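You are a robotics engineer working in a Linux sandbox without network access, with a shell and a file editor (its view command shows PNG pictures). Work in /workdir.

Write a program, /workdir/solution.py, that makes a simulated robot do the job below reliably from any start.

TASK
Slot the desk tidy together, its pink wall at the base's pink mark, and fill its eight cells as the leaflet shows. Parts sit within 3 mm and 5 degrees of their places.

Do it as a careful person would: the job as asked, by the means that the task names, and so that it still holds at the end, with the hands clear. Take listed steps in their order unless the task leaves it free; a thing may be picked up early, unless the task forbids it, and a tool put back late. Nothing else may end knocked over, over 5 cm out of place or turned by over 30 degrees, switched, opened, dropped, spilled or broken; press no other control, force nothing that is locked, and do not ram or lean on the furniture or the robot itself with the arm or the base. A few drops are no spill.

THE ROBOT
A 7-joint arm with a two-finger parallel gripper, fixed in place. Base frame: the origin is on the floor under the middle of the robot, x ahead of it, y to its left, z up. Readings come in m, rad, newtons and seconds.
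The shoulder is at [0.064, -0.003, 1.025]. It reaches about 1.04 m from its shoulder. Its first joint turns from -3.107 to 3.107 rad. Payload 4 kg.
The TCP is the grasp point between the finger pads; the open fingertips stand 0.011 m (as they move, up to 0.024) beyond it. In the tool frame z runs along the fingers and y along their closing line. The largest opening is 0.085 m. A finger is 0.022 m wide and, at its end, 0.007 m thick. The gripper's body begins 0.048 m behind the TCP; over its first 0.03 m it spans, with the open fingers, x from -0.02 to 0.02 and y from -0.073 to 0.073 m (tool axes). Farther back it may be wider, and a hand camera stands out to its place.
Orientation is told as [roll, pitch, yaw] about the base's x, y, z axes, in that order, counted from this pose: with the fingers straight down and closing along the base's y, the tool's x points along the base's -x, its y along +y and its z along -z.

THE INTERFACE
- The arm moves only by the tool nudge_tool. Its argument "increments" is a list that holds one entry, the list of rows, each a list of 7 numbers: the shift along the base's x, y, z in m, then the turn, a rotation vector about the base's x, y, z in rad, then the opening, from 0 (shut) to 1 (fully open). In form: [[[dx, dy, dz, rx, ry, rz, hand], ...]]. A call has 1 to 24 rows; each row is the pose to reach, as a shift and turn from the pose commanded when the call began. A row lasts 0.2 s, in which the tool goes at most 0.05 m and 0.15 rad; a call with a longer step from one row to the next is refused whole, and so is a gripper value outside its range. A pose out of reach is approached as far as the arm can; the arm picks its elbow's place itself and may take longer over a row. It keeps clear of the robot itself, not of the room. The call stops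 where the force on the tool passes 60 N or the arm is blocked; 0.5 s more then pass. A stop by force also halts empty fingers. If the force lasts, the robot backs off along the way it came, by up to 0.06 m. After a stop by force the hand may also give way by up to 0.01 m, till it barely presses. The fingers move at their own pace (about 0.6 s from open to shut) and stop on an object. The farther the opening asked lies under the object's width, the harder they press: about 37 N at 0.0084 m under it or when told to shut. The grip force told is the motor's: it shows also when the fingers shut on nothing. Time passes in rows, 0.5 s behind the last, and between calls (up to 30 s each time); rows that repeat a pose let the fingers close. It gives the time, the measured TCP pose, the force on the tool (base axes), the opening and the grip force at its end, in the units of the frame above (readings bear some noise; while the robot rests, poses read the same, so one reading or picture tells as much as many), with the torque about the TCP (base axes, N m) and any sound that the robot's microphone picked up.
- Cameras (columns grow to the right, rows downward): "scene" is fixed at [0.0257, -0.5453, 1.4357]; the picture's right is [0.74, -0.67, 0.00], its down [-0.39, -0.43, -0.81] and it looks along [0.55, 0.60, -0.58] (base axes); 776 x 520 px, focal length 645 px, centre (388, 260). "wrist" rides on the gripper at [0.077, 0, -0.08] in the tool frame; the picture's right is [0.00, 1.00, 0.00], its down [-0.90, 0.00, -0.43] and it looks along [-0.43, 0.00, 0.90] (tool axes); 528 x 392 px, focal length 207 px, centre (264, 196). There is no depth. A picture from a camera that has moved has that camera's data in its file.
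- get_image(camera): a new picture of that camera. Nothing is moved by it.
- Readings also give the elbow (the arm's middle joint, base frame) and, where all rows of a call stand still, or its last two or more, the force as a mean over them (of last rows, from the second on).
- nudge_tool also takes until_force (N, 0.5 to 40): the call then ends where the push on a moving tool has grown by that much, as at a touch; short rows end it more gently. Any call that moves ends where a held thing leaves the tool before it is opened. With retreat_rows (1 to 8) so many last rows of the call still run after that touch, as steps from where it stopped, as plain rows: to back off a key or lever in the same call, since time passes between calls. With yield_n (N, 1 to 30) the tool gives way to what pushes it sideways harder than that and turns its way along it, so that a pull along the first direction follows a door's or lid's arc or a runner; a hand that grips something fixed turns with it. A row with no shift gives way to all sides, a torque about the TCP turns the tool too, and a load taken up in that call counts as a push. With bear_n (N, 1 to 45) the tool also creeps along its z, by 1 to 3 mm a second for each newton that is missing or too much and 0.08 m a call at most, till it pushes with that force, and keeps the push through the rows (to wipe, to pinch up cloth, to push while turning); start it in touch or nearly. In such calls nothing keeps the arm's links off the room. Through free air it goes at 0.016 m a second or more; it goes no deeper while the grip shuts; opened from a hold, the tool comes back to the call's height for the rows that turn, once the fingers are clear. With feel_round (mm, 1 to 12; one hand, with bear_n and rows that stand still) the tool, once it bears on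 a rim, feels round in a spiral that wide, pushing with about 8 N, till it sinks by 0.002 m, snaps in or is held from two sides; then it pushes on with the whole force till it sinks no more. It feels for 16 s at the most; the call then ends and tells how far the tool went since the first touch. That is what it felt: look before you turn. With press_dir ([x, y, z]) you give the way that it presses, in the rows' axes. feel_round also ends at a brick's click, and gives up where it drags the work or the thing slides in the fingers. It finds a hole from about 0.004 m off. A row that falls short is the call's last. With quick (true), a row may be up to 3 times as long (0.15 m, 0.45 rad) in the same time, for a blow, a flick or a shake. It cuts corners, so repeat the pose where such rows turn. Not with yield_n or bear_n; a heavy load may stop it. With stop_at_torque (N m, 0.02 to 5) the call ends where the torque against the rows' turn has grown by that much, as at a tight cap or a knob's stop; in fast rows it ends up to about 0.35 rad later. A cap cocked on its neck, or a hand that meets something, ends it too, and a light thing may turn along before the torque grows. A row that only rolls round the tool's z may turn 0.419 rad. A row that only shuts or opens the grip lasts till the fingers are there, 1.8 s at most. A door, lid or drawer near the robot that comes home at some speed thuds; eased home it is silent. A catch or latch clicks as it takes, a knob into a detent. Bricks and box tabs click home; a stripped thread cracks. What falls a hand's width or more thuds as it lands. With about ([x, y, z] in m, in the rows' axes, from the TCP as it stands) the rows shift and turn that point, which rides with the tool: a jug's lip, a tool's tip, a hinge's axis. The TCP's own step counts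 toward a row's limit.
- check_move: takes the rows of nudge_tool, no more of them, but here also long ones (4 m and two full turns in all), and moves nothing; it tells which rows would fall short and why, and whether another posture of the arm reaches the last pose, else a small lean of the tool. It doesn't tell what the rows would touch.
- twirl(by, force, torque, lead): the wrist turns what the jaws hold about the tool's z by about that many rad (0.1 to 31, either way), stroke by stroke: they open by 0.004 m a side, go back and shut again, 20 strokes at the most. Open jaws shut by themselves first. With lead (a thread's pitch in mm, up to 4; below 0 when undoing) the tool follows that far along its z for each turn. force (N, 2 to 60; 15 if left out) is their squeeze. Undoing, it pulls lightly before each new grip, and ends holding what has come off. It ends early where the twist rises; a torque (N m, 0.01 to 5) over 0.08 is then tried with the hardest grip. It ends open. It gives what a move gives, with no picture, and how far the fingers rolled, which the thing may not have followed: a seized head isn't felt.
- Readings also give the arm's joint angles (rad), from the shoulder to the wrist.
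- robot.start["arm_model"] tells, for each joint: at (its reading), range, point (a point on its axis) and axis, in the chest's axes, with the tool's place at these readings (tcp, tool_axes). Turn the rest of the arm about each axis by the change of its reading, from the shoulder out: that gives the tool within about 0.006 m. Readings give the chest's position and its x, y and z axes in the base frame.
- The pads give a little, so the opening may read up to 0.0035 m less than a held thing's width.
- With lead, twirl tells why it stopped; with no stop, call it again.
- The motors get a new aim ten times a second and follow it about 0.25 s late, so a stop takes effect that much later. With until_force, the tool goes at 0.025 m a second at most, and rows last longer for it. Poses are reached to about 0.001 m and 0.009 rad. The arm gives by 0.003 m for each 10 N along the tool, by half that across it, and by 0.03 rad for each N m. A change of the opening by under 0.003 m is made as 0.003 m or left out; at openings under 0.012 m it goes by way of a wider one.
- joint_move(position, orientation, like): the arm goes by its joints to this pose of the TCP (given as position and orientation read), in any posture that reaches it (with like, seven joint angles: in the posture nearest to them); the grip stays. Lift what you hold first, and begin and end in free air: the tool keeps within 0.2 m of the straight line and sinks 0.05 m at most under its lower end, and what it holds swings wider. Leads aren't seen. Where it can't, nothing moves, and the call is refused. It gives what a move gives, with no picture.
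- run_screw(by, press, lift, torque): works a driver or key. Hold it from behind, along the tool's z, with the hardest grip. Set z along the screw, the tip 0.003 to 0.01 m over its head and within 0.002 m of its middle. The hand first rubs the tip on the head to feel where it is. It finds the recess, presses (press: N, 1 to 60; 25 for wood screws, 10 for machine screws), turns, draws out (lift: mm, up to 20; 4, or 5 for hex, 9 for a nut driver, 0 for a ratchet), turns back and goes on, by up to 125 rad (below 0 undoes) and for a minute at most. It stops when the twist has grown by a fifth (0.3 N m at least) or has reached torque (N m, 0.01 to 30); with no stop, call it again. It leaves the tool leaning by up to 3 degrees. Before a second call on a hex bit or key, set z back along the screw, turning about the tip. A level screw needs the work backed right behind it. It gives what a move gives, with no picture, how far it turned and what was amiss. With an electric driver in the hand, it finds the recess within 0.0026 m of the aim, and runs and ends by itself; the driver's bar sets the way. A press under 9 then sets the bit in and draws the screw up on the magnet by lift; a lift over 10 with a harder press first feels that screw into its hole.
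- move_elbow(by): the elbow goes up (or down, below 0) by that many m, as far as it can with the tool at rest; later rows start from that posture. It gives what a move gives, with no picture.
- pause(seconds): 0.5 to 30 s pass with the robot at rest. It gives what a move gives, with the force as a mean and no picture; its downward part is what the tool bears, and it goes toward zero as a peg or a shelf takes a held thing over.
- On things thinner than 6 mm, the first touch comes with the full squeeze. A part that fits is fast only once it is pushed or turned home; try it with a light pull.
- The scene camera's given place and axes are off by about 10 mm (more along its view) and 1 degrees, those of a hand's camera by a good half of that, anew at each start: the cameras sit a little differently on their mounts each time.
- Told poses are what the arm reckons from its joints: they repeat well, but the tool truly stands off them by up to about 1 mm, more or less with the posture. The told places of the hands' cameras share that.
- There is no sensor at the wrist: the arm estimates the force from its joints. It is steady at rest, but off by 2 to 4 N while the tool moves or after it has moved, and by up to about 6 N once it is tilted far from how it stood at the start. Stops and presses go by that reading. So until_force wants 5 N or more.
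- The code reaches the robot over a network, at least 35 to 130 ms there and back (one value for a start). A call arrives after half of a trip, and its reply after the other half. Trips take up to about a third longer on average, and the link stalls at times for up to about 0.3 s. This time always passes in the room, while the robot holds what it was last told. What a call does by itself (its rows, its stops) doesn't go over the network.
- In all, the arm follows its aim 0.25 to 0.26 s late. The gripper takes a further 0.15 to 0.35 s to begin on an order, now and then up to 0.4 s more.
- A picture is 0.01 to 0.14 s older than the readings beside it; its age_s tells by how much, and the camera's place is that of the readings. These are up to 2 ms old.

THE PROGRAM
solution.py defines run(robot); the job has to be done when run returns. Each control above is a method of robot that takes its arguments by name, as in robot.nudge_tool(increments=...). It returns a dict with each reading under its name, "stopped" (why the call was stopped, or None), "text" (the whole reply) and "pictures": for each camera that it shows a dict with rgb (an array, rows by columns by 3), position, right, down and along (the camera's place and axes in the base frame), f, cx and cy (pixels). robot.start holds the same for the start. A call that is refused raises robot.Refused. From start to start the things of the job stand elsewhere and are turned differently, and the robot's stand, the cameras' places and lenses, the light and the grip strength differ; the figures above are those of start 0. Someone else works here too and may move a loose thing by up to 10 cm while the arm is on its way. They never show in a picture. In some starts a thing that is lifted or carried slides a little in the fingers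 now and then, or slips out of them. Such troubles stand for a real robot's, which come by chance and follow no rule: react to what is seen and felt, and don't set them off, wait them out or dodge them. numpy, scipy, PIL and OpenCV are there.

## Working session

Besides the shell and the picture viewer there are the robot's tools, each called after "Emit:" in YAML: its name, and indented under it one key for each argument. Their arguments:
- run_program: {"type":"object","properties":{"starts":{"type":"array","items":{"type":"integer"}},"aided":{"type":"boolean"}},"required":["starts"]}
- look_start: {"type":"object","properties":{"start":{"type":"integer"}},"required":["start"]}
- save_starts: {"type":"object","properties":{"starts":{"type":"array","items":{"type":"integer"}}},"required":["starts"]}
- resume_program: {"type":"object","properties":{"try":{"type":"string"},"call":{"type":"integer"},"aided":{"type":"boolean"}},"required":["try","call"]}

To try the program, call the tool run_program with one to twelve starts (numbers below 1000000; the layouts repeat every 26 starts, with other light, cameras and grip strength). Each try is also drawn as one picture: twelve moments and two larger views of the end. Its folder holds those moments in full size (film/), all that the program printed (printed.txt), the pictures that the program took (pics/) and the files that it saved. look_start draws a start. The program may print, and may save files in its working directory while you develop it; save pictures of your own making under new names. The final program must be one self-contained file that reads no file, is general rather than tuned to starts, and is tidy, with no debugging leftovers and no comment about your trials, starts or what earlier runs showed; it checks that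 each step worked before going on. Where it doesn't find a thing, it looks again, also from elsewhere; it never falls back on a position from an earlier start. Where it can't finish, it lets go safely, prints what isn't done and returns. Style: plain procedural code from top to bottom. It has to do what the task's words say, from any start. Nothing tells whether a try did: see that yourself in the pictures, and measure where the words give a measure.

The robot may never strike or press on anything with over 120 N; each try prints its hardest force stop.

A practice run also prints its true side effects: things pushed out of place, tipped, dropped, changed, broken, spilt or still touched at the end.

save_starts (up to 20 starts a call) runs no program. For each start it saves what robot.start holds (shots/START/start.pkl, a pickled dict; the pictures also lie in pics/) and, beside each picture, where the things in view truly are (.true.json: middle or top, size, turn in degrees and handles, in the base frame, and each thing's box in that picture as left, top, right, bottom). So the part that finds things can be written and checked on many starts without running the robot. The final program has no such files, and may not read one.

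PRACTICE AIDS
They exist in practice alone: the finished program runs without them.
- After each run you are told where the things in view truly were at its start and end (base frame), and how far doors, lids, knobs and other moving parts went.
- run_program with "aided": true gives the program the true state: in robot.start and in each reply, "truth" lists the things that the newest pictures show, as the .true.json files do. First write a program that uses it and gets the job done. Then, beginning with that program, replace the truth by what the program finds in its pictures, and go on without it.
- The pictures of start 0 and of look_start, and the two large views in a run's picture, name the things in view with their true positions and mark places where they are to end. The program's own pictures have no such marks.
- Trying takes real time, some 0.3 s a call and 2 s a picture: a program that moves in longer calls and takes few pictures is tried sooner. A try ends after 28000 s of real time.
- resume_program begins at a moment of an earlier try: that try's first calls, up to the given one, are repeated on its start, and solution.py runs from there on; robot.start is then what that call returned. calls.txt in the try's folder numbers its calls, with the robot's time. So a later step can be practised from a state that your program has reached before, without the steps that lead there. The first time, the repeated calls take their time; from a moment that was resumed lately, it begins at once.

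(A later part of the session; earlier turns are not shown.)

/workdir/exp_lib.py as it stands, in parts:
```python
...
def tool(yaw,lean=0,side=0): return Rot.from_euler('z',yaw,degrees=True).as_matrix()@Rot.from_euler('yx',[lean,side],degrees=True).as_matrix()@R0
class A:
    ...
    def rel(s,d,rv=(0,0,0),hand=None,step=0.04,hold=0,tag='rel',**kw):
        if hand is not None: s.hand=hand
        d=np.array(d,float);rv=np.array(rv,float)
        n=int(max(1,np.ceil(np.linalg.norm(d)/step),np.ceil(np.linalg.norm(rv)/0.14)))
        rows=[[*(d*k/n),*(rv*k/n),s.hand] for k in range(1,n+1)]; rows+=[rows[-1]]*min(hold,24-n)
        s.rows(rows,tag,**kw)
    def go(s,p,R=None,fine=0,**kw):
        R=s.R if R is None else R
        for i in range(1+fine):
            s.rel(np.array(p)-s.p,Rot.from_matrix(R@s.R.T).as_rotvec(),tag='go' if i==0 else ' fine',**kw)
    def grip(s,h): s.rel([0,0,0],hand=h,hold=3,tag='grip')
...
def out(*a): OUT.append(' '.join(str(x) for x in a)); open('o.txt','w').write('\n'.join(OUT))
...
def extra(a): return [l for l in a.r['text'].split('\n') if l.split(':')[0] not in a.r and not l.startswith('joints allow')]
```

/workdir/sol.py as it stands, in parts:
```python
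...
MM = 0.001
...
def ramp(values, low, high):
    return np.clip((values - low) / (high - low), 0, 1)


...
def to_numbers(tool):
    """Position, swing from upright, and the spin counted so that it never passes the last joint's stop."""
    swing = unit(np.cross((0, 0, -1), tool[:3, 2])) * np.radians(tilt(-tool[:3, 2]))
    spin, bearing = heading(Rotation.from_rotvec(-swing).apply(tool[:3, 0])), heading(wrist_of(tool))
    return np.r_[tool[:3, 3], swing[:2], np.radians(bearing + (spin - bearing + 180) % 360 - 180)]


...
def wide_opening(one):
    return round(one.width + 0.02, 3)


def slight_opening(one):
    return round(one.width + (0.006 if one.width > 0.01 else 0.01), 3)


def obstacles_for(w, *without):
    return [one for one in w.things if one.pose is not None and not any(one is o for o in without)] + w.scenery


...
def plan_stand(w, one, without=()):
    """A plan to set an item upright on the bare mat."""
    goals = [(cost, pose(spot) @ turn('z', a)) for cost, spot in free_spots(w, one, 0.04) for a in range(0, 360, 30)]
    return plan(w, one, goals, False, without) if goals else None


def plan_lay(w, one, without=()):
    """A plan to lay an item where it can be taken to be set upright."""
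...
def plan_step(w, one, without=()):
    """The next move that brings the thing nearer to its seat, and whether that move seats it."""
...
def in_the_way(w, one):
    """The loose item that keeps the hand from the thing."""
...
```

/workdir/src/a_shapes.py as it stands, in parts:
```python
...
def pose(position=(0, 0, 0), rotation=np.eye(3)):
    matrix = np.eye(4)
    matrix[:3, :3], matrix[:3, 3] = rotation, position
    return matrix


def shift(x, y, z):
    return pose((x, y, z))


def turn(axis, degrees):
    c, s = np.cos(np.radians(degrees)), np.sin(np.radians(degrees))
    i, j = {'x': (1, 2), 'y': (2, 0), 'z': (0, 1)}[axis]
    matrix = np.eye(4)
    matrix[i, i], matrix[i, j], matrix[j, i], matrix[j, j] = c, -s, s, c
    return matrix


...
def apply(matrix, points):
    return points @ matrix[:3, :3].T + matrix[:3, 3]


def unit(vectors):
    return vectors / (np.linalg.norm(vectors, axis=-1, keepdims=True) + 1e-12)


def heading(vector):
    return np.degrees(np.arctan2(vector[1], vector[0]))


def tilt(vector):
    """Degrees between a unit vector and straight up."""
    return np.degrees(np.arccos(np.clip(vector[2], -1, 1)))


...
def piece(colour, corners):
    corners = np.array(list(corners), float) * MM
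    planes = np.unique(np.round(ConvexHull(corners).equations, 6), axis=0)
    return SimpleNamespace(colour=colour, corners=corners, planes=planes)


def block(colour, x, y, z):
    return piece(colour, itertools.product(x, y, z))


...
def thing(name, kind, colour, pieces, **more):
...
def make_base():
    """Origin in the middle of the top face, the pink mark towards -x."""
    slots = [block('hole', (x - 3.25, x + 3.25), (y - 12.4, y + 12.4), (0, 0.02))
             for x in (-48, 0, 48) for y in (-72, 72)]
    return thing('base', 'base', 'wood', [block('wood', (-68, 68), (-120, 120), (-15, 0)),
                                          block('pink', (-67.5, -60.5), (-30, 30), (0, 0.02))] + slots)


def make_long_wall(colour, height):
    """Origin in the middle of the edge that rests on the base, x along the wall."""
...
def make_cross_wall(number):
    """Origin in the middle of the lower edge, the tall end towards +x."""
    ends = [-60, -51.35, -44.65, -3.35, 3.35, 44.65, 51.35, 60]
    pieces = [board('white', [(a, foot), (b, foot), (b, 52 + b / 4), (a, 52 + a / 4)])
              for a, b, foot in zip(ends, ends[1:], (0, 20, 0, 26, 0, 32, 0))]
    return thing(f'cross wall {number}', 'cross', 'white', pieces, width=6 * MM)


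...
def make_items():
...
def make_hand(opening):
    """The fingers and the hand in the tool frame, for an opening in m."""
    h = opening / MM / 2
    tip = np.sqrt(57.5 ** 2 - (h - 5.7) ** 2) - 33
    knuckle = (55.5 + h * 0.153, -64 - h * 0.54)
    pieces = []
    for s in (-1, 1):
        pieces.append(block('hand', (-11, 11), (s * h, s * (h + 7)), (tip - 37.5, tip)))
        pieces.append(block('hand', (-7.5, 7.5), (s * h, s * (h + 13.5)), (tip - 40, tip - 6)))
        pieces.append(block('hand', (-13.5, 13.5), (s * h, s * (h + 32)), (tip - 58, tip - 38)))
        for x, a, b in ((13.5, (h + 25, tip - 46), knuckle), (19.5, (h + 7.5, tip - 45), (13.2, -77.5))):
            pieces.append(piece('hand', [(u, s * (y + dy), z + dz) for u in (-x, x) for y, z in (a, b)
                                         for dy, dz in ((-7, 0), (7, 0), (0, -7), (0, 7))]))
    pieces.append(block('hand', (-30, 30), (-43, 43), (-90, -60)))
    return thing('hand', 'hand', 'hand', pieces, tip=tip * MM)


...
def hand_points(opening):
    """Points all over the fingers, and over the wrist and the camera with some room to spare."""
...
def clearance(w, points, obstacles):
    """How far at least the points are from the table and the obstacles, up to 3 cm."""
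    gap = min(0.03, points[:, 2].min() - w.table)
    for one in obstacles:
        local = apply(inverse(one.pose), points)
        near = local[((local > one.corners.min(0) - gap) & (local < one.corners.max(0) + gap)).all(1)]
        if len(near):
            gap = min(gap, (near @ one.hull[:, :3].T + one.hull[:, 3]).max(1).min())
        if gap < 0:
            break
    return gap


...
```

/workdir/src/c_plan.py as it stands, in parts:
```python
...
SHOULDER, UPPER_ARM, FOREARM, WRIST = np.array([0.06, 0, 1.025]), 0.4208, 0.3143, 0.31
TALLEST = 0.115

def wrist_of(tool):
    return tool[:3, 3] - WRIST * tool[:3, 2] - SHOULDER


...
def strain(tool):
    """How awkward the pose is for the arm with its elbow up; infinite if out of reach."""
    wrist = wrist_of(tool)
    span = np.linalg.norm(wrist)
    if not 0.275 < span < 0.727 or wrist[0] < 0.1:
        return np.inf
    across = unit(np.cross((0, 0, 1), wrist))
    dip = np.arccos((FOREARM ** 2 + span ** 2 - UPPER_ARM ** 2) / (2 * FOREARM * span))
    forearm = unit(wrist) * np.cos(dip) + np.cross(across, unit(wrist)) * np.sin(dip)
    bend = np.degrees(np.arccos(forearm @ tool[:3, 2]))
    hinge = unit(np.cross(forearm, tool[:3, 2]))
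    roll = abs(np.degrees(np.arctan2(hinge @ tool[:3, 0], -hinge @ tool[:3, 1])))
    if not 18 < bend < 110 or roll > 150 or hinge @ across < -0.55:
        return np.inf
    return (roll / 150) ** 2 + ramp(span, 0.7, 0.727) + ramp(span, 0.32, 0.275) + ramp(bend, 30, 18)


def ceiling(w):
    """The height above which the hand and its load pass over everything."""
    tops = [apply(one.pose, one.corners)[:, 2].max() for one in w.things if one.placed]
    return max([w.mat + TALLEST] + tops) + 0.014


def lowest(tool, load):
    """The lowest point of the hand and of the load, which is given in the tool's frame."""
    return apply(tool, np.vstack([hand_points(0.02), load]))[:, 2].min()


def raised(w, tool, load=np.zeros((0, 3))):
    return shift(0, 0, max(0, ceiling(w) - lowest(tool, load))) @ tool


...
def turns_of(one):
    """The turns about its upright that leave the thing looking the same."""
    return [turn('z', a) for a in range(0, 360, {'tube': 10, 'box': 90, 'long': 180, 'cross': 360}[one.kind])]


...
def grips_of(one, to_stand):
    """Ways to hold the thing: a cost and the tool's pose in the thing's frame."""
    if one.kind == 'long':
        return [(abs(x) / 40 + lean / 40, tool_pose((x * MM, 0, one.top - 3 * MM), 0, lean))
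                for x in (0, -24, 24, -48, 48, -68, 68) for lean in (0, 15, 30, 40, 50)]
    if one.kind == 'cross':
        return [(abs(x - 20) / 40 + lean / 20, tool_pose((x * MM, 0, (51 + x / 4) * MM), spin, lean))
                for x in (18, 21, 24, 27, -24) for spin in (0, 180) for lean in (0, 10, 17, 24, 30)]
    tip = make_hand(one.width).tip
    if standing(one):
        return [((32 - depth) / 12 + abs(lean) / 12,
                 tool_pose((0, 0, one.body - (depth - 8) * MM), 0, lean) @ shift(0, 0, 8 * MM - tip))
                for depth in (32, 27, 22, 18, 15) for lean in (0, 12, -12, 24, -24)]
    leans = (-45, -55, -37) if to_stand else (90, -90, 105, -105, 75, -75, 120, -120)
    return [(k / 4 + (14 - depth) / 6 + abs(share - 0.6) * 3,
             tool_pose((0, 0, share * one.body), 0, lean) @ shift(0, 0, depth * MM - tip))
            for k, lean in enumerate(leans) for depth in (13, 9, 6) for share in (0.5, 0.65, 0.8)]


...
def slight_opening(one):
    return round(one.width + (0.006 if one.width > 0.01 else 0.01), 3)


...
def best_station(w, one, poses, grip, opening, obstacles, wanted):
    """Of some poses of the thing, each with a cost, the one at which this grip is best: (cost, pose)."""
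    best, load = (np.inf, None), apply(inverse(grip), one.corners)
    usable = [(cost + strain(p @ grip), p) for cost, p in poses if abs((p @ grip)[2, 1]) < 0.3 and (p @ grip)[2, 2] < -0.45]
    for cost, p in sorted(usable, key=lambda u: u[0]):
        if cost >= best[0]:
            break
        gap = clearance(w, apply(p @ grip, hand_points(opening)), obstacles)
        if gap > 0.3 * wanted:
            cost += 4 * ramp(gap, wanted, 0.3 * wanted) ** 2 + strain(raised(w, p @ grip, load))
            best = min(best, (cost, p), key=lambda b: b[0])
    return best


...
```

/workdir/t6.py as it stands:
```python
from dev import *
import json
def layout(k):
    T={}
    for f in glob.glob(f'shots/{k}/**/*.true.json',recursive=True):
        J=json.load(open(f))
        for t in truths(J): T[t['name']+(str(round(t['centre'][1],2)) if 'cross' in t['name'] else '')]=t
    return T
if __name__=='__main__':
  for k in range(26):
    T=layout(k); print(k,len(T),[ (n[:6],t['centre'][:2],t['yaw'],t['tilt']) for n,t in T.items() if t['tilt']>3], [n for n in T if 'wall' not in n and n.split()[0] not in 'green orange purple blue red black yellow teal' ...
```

View /workdir/v/m.png

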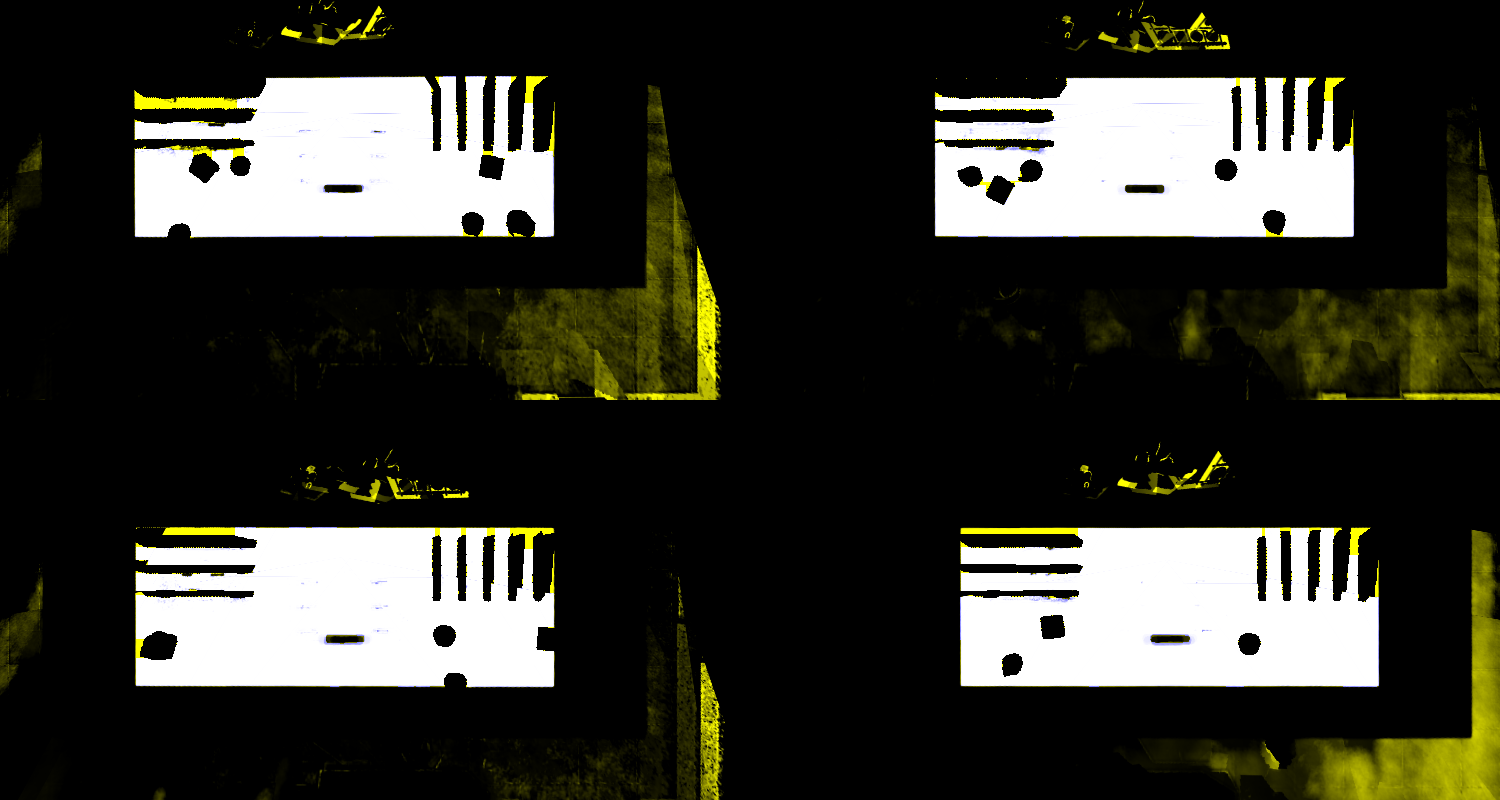

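```bash
cd /workdir && cat > src/e_steps.py <<'E'


# ---------------------------------------------------------------- the job

def make_parts():
    """All parts in the leaflet's order, each with its seat in the base's frame."""
    parts = []
    for colour, height, x in (('teal', 64, 48), ('yellow', 52, 0), ('pink', 40, -48)):
        parts.append(make_long_wall(colour, height))
        parts[-1].seat = shift(x * MM, 0, 0) @ turn('z', 90)
    for number, y in enumerate((0, 96, -96, 48, -48)):
        parts.append(make_cross_wall(number + 1))
        parts[-1].seat = shift(0, y * MM, 0)
    items = {one.colour: one for one in make_items()}
    for colour, x, y in (('green', 24, 72), ('orange', 24, 24), ('purple', 24, -24), ('blue', 24, -72),
                         ('black', -24, 24), ('red', -24, 72), ('yellow', -24, -24), ('teal', -24, -72)):
        parts.append(items[colour])
        parts[-1].seat = shift(x * MM, y * MM, 0)
    return parts


def make_scenery(w, middle, depth, length):
    """The mat, the racks, and a slope that keeps the hand off what stands behind the mat."""
    mat = thing('mat', 'mat', 'wood', [block('wood', (-depth / 2, depth / 2), (-length / 2, length / 2), (-6, 0))])
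    slope = thing('slope', 'slope', 'wood', [piece('wood', [(depth / 2 + x, y, z) for y in (-900, 900)
                                                            for x, z in ((0, 0), (400, 0), (400, 500))])])
    mat.pose = slope.pose = middle
    scenery = [mat, slope]
    for one in w.things:
        if one.kind in ('long', 'cross'):
            scenery.append(thing('rack', 'rack', 'wood', [block('wood', (-45, 45), (-14, 14), (0, 16))]))
            scenery[-1].pose = shift(*one.pose[:2, 3], w.mat) @ turn('z', heading(one.pose[:, 0]))
    return scenery
E
cat > t8.py <<'E'
from dev import *
from t6 import layout
def world(k):
    T=layout(k); pk=T['long pink wall']['centre']; bx,by=pk[0]-0.025,pk[1]-0.285
    w=SimpleNamespace(table=0.74,mat=0.746); w.base=make_base(); w.base.pose=shift(bx,by,0.761); w.base.placed=True
    P=make_parts(); w.things=[w.base]+P
    for o in P:
        if o.kind=='long': o.pose=shift(*T[f'long {o.colour} wall']['centre'][:2],0.755)@turn('z',90)
        elif o.kind=='cross': o.pose=shift(bx+0.075,by-0.135-0.05*int(o.name[-1]),0.746)
        else:
            t=[t for n,t in T.items() if n.split()[0]==o.colour and 'wall' not in n][0]
            if t['tilt']>45:
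                want=180 if t['centre'][0]<0.5 else -90
                a=want+(t['yaw']-want+45)%90-45
                o.pose=shift(*t['centre'])@turn('z',a)@turn('y',90)@shift(0,0,-o.top/2)
            else: o.pose=shift(*t['centre'])@turn('y',-t['tilt'])@turn('z',t['yaw'])@shift(0,0,-o.top/2)
    w.scenery=make_scenery(w,shift(bx,by,0.746),318,836)
    return w,P
def desc(w,o,way,seat):
    s,g,e=way; ob=obstacles_for(w,o)
    a=clearance(w,apply(s@g,hand_points(wide_opening(o))),ob); b=clearance(w,apply(e@g,hand_points(slight_opening(o) if seat else wide_opening(o))),ob)
    n=to_numbers(s@g); m=to_numbers(e@g)
    return f"{o.name[:6] if o.kind!='cross' else 'X'}{'' if seat else '>>'}[{g[0,3]*1000:.0f},{(o.top-g[2,3])*1000:.0f},L{tilt(-g[:3,2]):.0f} s{np.degrees(n[5]):.0f}/{np.degrees(m[5]):.0f} c{a*1000:.0f}/{b*1000:.1f}]"
if __name__=='__main__':
  for k in map(int,sys.argv[1:]):
    w,P=world(k); t0=time.time(); line=[]
    for o in P:
        for it in range(6):
            way,seat=plan_step(w,o); m=o
            if not way:
                m=in_the_way(w,o); seat=False; way=plan_stand(w,m) or plan_lay(w,m); line.append('BLOCK')
                if not way: line.append('FAIL '+o.name); break
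            if not seat or k==0 or o.kind=='long' or it>0: line.append(desc(w,m,way,seat)+('' if seat else str((way[2][:2,3]-w.base.pose[:2,3]).round(2).tolist())))
            m.pose=way[2]
            if seat: o.placed=True; break
        else: line.append('LOOP')
        o.pose=w.base.pose@o.seat
    print(k,round(time.time()-t0),' '.join(line),flush=True)
E
python3 t8.py 0 1 4 5 7
```

```text
0 16 teal w[-68,3,L50 s90/90 c8/20.3] yellow[-24,3,L30 s90/90 c14/5.0] BLOCK orange>>[-3,9,L12 s50/60 c22/23.6][-0.1, 0.25] pink w[68,3,L30 s90/90 c18/5.0] X[21,11,L0 s0/0 c9/5.8] X[21,11,L0 s0/0 c9/5.8] X[21,11,L10 s0/0 c12/6.9] X[21,11,L10 s0/0 c12/6.9] X[21,11,L10 s0/0 c15/6.9] green [0,25,L0 s-14/10 c30/5.3] orange[0,9,L0 s60/90 c18/4.7] purple[0,9,L0 s50/60 c30/4.7] blue b>>[-17,33,L90 s-94/150 c15/15.2][-0.07, 0.27] blue b>>[14,23,L55 s-30/180 c9/24.5][-0.12, 0.27] blue b[0,-1,L0 s0/90 c30/8.7] black [0,-5,L0 s-11/0 c30/5.8] red po[-3,-5,L12 s13/-50 c30/2.6] yellow>>[14,5,L55 s8/180 c3/21.0][-0.12, 0.25] yellow>>[0,9,L0 s40/30 c30/30.0][-0.12, 0.25] yellow>>[0,9,L0 s40/30 c30/30.0][-0.12, 0.25] yellow>>[0,9,L0 s40/30 c30/30.0][-0.12, 0.25] yellow>>[0,9,L0 s40/30 c30/30.0][-0.12, 0.25] yellow>>[0,9,L0 s40/30 c30/30.0][-0.12, 0.25] LOOP teal s[0,-1,L0 s33/40 c30/3.0]
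1 10 teal w[0,3,L50 s90/90 c8/30.0] yellow[0,3,L30 s90/90 c14/5.0] pink w[0,3,L0 s90/90 c6/5.0] yellow>>[14,5,L55 s10/180 c3/21.0][-0.12, 0.27] yellow>>[0,9,L0 s40/30 c30/30.0][-0.12, 0.27] yellow>>[0,9,L0 s40/30 c30/30.0][-0.12, 0.27] yellow>>[0,9,L0 s40/30 c30/30.0][-0.12, 0.27] yellow>>[0,9,L0 s40/30 c30/30.0][-0.12, 0.27] yellow>>[0,9,L0 s40/30 c30/30.0][-0.12, 0.27] LOOP
4 23 teal w[0,3,L30 s90/90 c14/30.0] yellow[0,3,L15 s90/90 c16/5.0] pink w[0,3,L0 s90/90 c6/5.0] yellow>>[17,25,L90 s1/0 c9/15.2][-0.07, 0.35] yellow>>[12,13,L45 s0/-90 c8/27.8][-0.09, 0.31] yellow>>[0,9,L0 s50/60 c30/30.0][-0.09, 0.31] yellow>>[0,9,L0 s50/60 c30/30.0][-0.09, 0.31] yellow>>[0,9,L0 s50/60 c30/30.0][-0.09, 0.31] yellow>>[0,9,L0 s50/60 c30/30.0][-0.09, 0.31] LOOP teal s>>[17,29,L90 s-1/0 c13/13.4][-0.07, 0.37] teal s>>[14,6,L55 s0/-90 c8/23.1][-0.09, 0.37] teal s[0,-1,L0 s50/40 c30/3.0]
5 15 teal w[0,3,L0 s90/90 c21/30.0] yellow[0,3,L0 s90/90 c18/5.0] pink w[0,3,L0 s90/90 c6/5.0] green >>[17,60,L90 s3/30 c9/15.2][-0.06, -0.34] green >>[12,48,L45 s30/-180 c8/30.0][-0.07, -0.33] green [0,25,L0 s-40/10 c30/5.3] yellow>>[0,9,L0 s37/30 c30/30.0][-0.12, 0.21] yellow>>[0,9,L0 s30/30 c30/30.0][-0.12, 0.21] yellow>>[0,9,L0 s30/30 c30/30.0][-0.12, 0.21] yellow>>[0,9,L0 s30/30 c30/30.0][-0.12, 0.21] yellow>>[0,9,L0 s30/30 c30/30.0][-0.12, 0.21] yellow>>[0,9,L0 s30/30 c30/30.0][-0.12, 0.21] LOOP
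7 19 teal w[-24,3,L50 s90/90 c8/21.2] yellow[0,3,L30 s90/90 c14/5.0] pink w[-68,3,L0 s90/90 c12/5.0] blue b>>[-17,47,L90 s-73/-90 c15/15.2][-0.08, -0.28] blue b>>[12,21,L45 s90/-90 c8/30.0][-0.07, -0.27] blue b[0,-1,L0 s-0/90 c30/8.7] red po>>[17,25,L90 s-7/30 c9/15.2][-0.05, -0.34] red po>>[12,13,L45 s30/-90 c8/30.0][-0.07, -0.33] red po[-3,-5,L12 s-20/-50 c30/2.6] yellow>>[0,9,L0 s39/30 c30/30.0][-0.12, 0.22] yellow>>[0,9,L0 s40/30 c30/30.0][-0.12, 0.22] yellow>>[0,9,L0 s40/30 c30/30.0][-0.12, 0.22] yellow>>[0,9,L0 s40/30 c30/30.0][-0.12, 0.22] yellow>>[0,9,L0 s40/30 c30/30.0][-0.12, 0.22] yellow>>[0,9,L0 s40/30 c30/30.0][-0.12, 0.22] LOOP
```

```bash
cd /workdir && cat exp_lib.py > solution.py; cat >> solution.py <<'E'
def run(robot):
    a=A(robot); a.show=lambda t:None
    a.r=robot.joint_move(position=[0.52,0.1,1.08],orientation=[0,0,np.pi],like=[0.2,0.5,0,1.3,0,1.3,0])
    for h in (0.2,0.35,0.5,0.7): a.grip(h); out(h,a.r['grip_width'])
    a.grip(0.5); hw=a.r['grip_width']/2; tip=np.sqrt(0.0575**2-(hw-0.0057)**2)-0.033
    for yaw in (270,225):
        a.go([0.33,0.14,0.85],tool(yaw))
        for d in (3,6,9,13,18,24,30,36,42,48):
            z=0.74-d/1000+tip
            a.go([0.33,0.14,z],tool(yaw),hold=1); f0=np.array(a.r['contact_force'])
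            a.rel([0.06,0,0],step=0.003,until_force=6)
            out(yaw,d,a.r['position'],np.round(np.array(a.r['contact_force'])-f0,1),a.r['grip_width'],a.r['orientation'],bool(a.r['stopped']))
            if d==3: out(a.r['stopped'],extra(a))
            a.rel([-0.02,0,0])
    print(' '*3000)
E
```

```text
(no output)
```

Emit:
run_program:
  starts: [0]
  aided: true

```text
start 0: the program ran to its end; ended at 96 s after 68 calls; force stops 0; side effects: none; picture: runs/013_start0/film.png
truly, at the start (base frame, m): long pink wall middle [0.66, 0.445, 0.77], turned -90.0 degrees; long yellow wall middle [0.71, 0.445, 0.776], turned -90.0 degrees; long teal wall middle [0.76, 0.445, 0.782], turned -90.0 degrees; white cross wall middle [0.71, -0.025, 0.779], turned -90.0 degrees; white cross wall middle [0.71, -0.075, 0.779], turned -90.0 degrees; white cross wall middle [0.71, -0.125, 0.779], turned -90.0 degrees; white cross wall middle [0.71, -0.175, 0.779], turned -90.0 degrees; white cross wall middle [0.71, -0.225, 0.779], turned -90.0 degrees; green glue bottle middle [0.502, -0.096, 0.803], turned -174.0 degrees; orange crayon box middle [0.612, 0.441, 0.796], turned -40.0 degrees; purple glitter tube middle [0.48, 0.489, 0.796], turned 120.0 degrees; blue chalk box middle [0.572, -0.343, 0.758], turned 86.0 degrees; red poster paint pot middle [0.508, -0.186, 0.782], turned 123.0 degrees; black clip box middle [0.614, -0.134, 0.782], turned -11.0 degrees; yellow poster paint pot middle [0.413, 0.331, 0.758], turned -85.0 degrees; teal glue stick middle [0.616, 0.368, 0.787], turned 123.0 degrees
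truly, at the end (base frame, m): long pink wall middle [0.66, 0.445, 0.77], turned -90.0 degrees; long yellow wall middle [0.71, 0.445, 0.776], turned -90.0 degrees; long teal wall middle [0.76, 0.445, 0.782], turned -90.0 degrees; white cross wall middle [0.71, -0.025, 0.779], turned -90.0 degrees; white cross wall middle [0.71, -0.075, 0.779], turned -90.0 degrees; white cross wall middle [0.71, -0.125, 0.779], turned -90.0 degrees; white cross wall middle [0.71, -0.175, 0.779], turned -90.0 degrees; white cross wall middle [0.71, -0.225, 0.779], turned -90.0 degrees; green glue bottle middle [0.502, -0.096, 0.803], turned -174.0 degrees; orange crayon box middle [0.612, 0.441, 0.796], turned -40.0 degrees; blue chalk box middle [0.572, -0.343, 0.758], turned 86.0 degrees; red poster paint pot middle [0.508, -0.186, 0.782], turned 123.0 degrees; black clip box middle [0.614, -0.134, 0.782], turned -11.0 degrees; yellow poster paint pot middle [0.413, 0.331, 0.758], turned -85.0 degrees; teal glue stick middle [0.616, 0.368, 0.787], turned 123.0 degrees; desk tidy base middle [0.635, 0.16, 0.753], turned -90.0 degrees
```

```bash
cd /workdir && cat runs/013_start0/o.txt
```

```text
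0.2 0.0165
0.35 0.0297
0.5 0.0423
0.7 0.0596
270 3 [0.3501, 0.1395, 0.7585] [-3.2 -0.2  1.7] 0.0431 [-0.003, -0.006, -1.573] True
stopped in row 10: the force on the tool changed by as much as was asked; the commanded pose now lies on the row's line, as far along as the tool got []
270 6 [0.3519, 0.1391, 0.7555] [-1.6  2.3 -0.7] 0.0437 [-0.012, -0.002, -1.569] True
270 9 [0.3401, 0.1397, 0.7545] [-3.4  0.6  0. ] 0.0428 [-0.002, 0.0, -1.57] True
270 13 [0.3357, 0.1401, 0.7489] [-1.7  0.7  1.2] 0.0423 [-0.004, 0.0, -1.569] True
270 18 [0.3353, 0.1404, 0.7447] [-0.6 -0.9 -0.2] 0.0423 [-0.005, -0.002, -1.567] True
270 24 [0.335, 0.1402, 0.7387] [-1.1  0.5 -1. ] 0.0423 [-0.005, -0.002, -1.567] True
270 30 [0.3349, 0.14, 0.7319] [-0.2  1.8 -0.2] 0.0423 [0.0, -0.007, -1.574] True
270 36 [0.334, 0.1395, 0.7266] [-0.4  0.7 -0.2] 0.0423 [-0.004, 0.003, -1.564] True
270 42 [0.3295, 0.1403, 0.7213] [ 3.  -1.2 -3.4] 0.0423 [0.005, -0.002, -1.573] True
270 48 [0.3228, 0.1403, 0.7172] [11.7 -0.4 -4.9] 0.0423 [0.012, 0.004, -1.562] True
225 3 [0.344, 0.1393, 0.7583] [-2.3  0.1 -0.7] 0.0423 [-0.002, -0.007, -2.361] True
stopped in row 8: the force on the tool changed by as much as was asked; the commanded pose now lies on the row's line, as far along as the tool got []
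225 6 [0.3423, 0.1404, 0.7563] [-1.3 -0.5  1.3] 0.0423 [-0.005, -0.009, -2.355] True
225 9 [0.3411, 0.1395, 0.7539] [-1.9  2.3 -0.5] 0.0423 [-0.007, -0.005, -2.356] True
225 13 [0.3407, 0.1399, 0.7492] [-1.5  0.  -0.9] 0.0423 [0.002, -0.005, -2.356] True
225 18 [0.3404, 0.1402, 0.7442] [-1.9 -0.7 -0.2] 0.0423 [0.0, 0.002, -2.354] True
225 24 [0.3404, 0.1395, 0.7381] [-0.8 -0.5 -1.7] 0.0423 [-0.003, -0.004, -2.356] True
225 30 [0.3403, 0.1403, 0.7327] [-2.6 -0.1  0.9] 0.0423 [-0.005, 0.002, -2.355] True
225 36 [0.3399, 0.14, 0.7259] [-0.4 -0.2  1.1] 0.0423 [0.003, -0.002, -2.354] True
225 42 [0.3359, 0.1392, 0.721] [-0.7 -0.7  0.3] 0.0423 [0.004, -0.002, -2.363] True
225 48 [0.3266, 0.1398, 0.7163] [ 6.6  0.1 -4.2] 0.0423 [0.006, 0.004, -2.353] True
```

```bash
cd /workdir && python3 - <<'E'
s=open('src/a_shapes.py').read()
s=s.replace("""        pieces.append(block('hand', (-13.5, 13.5), (s * h, s * (h + 32)), (tip - 58, tip - 38)))
        for x, a, b in ((13.5, (h + 25, tip - 46), knuckle),""","""        pieces.append(piece('hand', [(u, s * (h + y), tip - z) for x, y, z in (
            (7.5, 0, 37), (7.5, 13.5, 37), (13.5, 27, 45), (13.5, 32, 49), (13.5, 32, 58), (13.5, 0, 58))
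            for u in (-x, x)]))
        for x, a, b in ((13.5, (h + 25, tip - 52), knuckle),""")
s=s.replace('''    """How far at least the points are from the table and the obstacles, up to 3 cm."""
    gap = min(0.03, points[:, 2].min() - w.table)
''','''    """How far at least the points are from the obstacles, up to 3 cm. Room above table and mat counts more."""
    gap = min(0.03, 2.5 * (points[:, 2].min() - w.table))
''')
s=s.replace("gap = min(gap, (near @ one.hull[:, :3].T + one.hull[:, 3]).max(1).min())","""outside = (near @ one.hull[:, :3].T + one.hull[:, 3]).max(1).min()
            gap = min(gap, 2.5 * outside if one.kind == 'mat' else outside)""")
open('src/a_shapes.py','w').write(s)
s=open('src/c_plan.py').read()
s=s.replace("TALLEST = 0.115","LONGEST_SPAN = 0.728\nTALLEST = 0.115")
s=s.replace("if not 0.275 < span < 0.727 or","if not 0.275 < span <= LONGEST_SPAN or").replace("ramp(span, 0.7, 0.727)","ramp(span, 0.7, LONGEST_SPAN)")
s=s.replace('''def ceiling(''','''def drawn_in(tool):
    """The pose, shifted towards the robot if the arm is too short for it."""
    wrist = wrist_of(tool)
    excess = np.linalg.norm(wrist[:2]) - np.sqrt(LONGEST_SPAN ** 2 - wrist[2] ** 2) + 1e-6
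    return shift(*(-max(excess, 0) * unit(wrist[:2])), 0) @ tool


def ceiling(''')
s=s.replace("return shift(0, 0, max(0, ceiling(w) - lowest(tool, load))) @ tool","return drawn_in(shift(0, 0, max(0, ceiling(w) - lowest(tool, load))) @ tool)")
s=s.replace("+ strain(raised(w, p @ grip, load))","+ strain(shift(0, 0, 0.04) @ p @ grip) / 2\n            cost += strain(raised(w, p @ grip, load)) / 2")
s=s.replace("(abs(x) / 40 + lean / 40,","((x / 24) ** 2 + lean / 40,").replace("for x in (0, -24, 24, -48, 48, -68, 68) for lean in (0, 15, 30, 40, 50)","for x in (0, -24, 24, -48) for lean in (0, 15, 30, 40, 50)")
s=s.replace("'tube': 10,","'tube': 5,").replace("(0.006 if one.width > 0.01 else 0.01)","(0.005 if one.width > 0.01 else 0.01)")
open('src/c_plan.py','w').write(s)
E
(python3 t8.py 0 2 4 6 8 10 12 14 16 18 20 22 24 > o1.txt & sleep 2; python3 t8.py 1 3 5 7 9 11 13 15 17 19 21 23 25 > o2.txt; wait); cat o1.txt o2.txt | cut -c1-620
```

```text
0 11 teal w[-24,3,L50 s90/90 c12/30.0] yellow[0,3,L40 s90/90 c16/5.0] BLOCK orange>>[-3,9,L12 s50/60 c22/25.4][-0.1, 0.25] pink w[0,3,L15 s90/90 c4/5.2] X[21,11,L0 s0/0 c16/5.8] X[21,11,L0 s0/0 c16/5.8] X[21,11,L0 s0/0 c16/5.8] X[21,11,L10 s0/0 c15/6.9] X[21,11,L10 s0/0 c15/6.9] green [0,25,L0 s-14/10 c30/5.4] orange[0,9,L0 s60/90 c20/4.6] purple[0,9,L0 s50/55 c30/4.6] blue b>>[-10,33,L90 s-94/150 c20/20.4][-0.07, 0.27] blue b>>[8,27,L55 s-30/180 c9/30.0][-0.12, 0.27] blue b[0,-1,L0 s0/90 c30/8.6] black [0,-5,L0 s-11/0 c30/5.7] red po[3,-8,L12 s-22/130 c30/2.9] yellow>>[12,17,L55 s7/180 c10/21.1][-0.12, 0.25] yel
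2 6 teal w[0,3,L30 s90/90 c18/30.0] yellow[0,3,L15 s90/90 c16/5.2] pink w[0,3,L0 s90/90 c6/7.9]
4 15 teal w[0,3,L30 s90/90 c18/30.0] yellow[0,3,L15 s90/90 c16/5.2] pink w[0,3,L0 s90/90 c6/7.9] yellow>>[10,25,L90 s1/0 c13/20.4][-0.07, 0.35] yellow>>[7,18,L45 s0/-90 c8/27.1][-0.09, 0.31] yellow[-3,-5,L12 s50/50 c30/2.3] teal s>>[14,29,L90 s-1/0 c17/25.9][-0.07, 0.37] teal s>>[12,20,L55 s0/-90 c13/22.8][-0.09, 0.37] teal s[0,-1,L0 s55/40 c30/3.4]
6 7 teal w[0,3,L30 s90/90 c18/30.0] yellow[0,3,L15 s90/90 c16/5.2] pink w[0,3,L15 s90/90 c4/5.2] orange>>[-10,35,L90 s167/150 c20/20.4][-0.07, 0.34] orange>>[7,28,L45 s-30/150 c8/30.0][-0.12, 0.37] orange[0,9,L0 s60/90 c30/4.6]
8 10 teal w[-24,3,L50 s90/90 c12/30.0] yellow[0,3,L40 s90/90 c16/5.0] pink w[24,3,L15 s90/90 c4/5.2] red po>>[10,25,L90 s-4/0 c13/20.4][-0.07, 0.28] red po>>[7,18,L45 s0/180 c8/28.8][-0.09, 0.28] red po[-3,-8,L12 s40/-50 c30/2.9]
10 6 teal w[0,3,L50 s90/-90 c12/30.0] yellow[0,3,L30 s90/90 c16/5.0] pink w[0,3,L0 s90/90 c6/7.9]
12 11 teal w[0,3,L30 s90/90 c18/30.0] yellow[0,3,L0 s90/90 c18/7.9] pink w[0,3,L0 s90/90 c6/7.9] orange>>[10,50,L90 s-13/-30 c7/20.4][-0.04, 0.34] orange>>[7,28,L45 s-30/120 c8/30.0][-0.07, 0.36] orange[0,9,L0 s30/90 c30/4.6] blue b>>[10,33,L90 s11/30 c20/20.4][-0.07, -0.34] blue b>>[8,27,L55 s30/-180 c9/30.0][-0.09, -0.36] blue b[0,-1,L0 s0/-90 c30/8.6]
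14 7 teal w[0,3,L30 s90/90 c18/30.0] yellow[0,3,L0 s90/90 c18/7.9] pink w[0,3,L0 s90/90 c6/7.9] orange>>[10,50,L90 s-32/-120 c12/20.4][-0.06, -0.41] orange>>[7,28,L45 s-120/120 c8/23.9][-0.06, -0.35] orange[0,9,L0 s-60/90 c29/4.6]
16 5 teal w[0,3,L30 s90/90 c18/30.0] yellow[0,3,L15 s90/90 c16/5.2] pink w[0,3,L0 s90/90 c6/7.9]
18 8 teal w[0,3,L15 s90/90 c21/30.0] yellow[0,3,L0 s90/90 c18/7.9] pink w[-24,3,L0 s90/90 c6/7.9] purple>>[10,35,L90 s1/0 c13/20.4][-0.06, 0.37] purple>>[8,29,L55 s0/180 c9/30.0][-0.09, 0.37] purple[0,9,L0 s50/55 c30/4.6]
20 5 teal w[0,3,L0 s90/90 c21/30.0] yellow[0,3,L0 s90/90 c18/7.9] pink w[-24,3,L0 s90/90 c6/7.9]
22 5 teal w[0,3,L0 s90/90 c21/30.0] yellow[0,3,L0 s90/90 c18/7.9] pink w[0,3,L0 s90/90 c6/7.9]
24 6 teal w[-24,3,L50 s90/90 c12/30.0] yellow[0,3,L40 s90/90 c16/5.0] pink w[-48,3,L40 s90/90 c5/5.0]
1 7 teal w[0,3,L50 s90/-90 c12/30.0] yellow[0,3,L30 s90/90 c16/5.0] pink w[0,3,L0 s90/90 c6/7.9] yellow>>[12,17,L55 s9/180 c10/21.1][-0.12, 0.27] yellow[-3,-5,L12 s35/50 c30/2.3]
3 6 teal w[0,3,L30 s90/90 c18/30.0] yellow[0,3,L15 s90/90 c16/5.2] pink w[-24,3,L15 s90/90 c4/5.2]
5 9 teal w[0,3,L0 s90/90 c21/30.0] yellow[0,3,L0 s90/90 c18/7.9] pink w[0,3,L0 s90/90 c6/7.9] green >>[14,63,L105 s3/30 c10/23.8][-0.06, -0.34] green >>[8,54,L55 s30/-180 c9/30.0][-0.07, -0.33] green [0,25,L0 s-40/10 c30/5.4]
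7 11 teal w[0,3,L50 s90/90 c12/30.0] yellow[0,3,L30 s90/90 c16/5.0] pink w[0,3,L0 s90/90 c6/7.9] blue b>>[-10,47,L90 s-73/-90 c20/20.4][-0.08, -0.28] blue b>>[7,26,L45 s90/-150 c8/30.0][-0.07, -0.27] blue b[0,-1,L0 s-60/90 c30/8.6] red po>>[14,25,L90 s-7/30 c8/30.0][-0.05, -0.34] red po>>[7,18,L45 s30/120 c8/30.0][-0.07, -0.33] red po[-3,-8,L12 s-25/-50 c30/2.9]
9 7 teal w[-24,3,L50 s90/90 c12/30.0] yellow[0,3,L40 s90/90 c16/5.0] pink w[0,3,L15 s90/90 c4/5.2] orange>>[8,29,L55 s-32/180 c9/30.0][-0.12, 0.36] orange[0,9,L0 s90/90 c30/4.6] teal s>>[12,20,L55 s-1/180 c12/30.0][-0.12, 0.22] teal s[0,-1,L0 s40/40 c30/3.4]
11 5 teal w[0,3,L15 s90/90 c21/30.0] yellow[0,3,L0 s90/90 c18/7.9] pink w[0,3,L0 s90/90 c6/7.9]
13 5 teal w[0,3,L30 s90/90 c18/30.0] yellow[0,3,L15 s90/90 c16/5.2] pink w[0,3,L0 s90/90 c6/7.9] purple>>[8,29,L55 s-2/180 c9/28.1][-0.12, 0.3] purple[0,9,L0 s45/55 c30/4.6]
15 8 teal w[0,3,L40 s90/90 c16/30.0] yellow[0,3,L15 s90/90 c16/5.2] pink w[-24,3,L0 s90/90 c4/7.9] green >>[14,63,L105 s-2/-90 c12/20.2][-0.05, -0.37] green >>[7,53,L45 s-90/90 c8/23.3][-0.04, -0.36] green [0,25,L0 s-25/10 c30/5.4]Traceback (most recent call last):
  File "/workdir/t8.py", line 26, in <module>
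    w,P=world(k); t0=time.time(); line=[]
        ~~~~~^^^
  File "/workdir/t8.py", line 11, in world
    t=[t for n,t in T.items() if n.split()[0]==o.colour and 'wall' not in n][0]
      ~~~~~~~~~~~~~~~~~~~~~~~~~~~~~~~~~~~~~~~~~~~~~~~~~~~~~~~~~~~~~~~~~~~~~~^^^
IndexError: list index out of range
```

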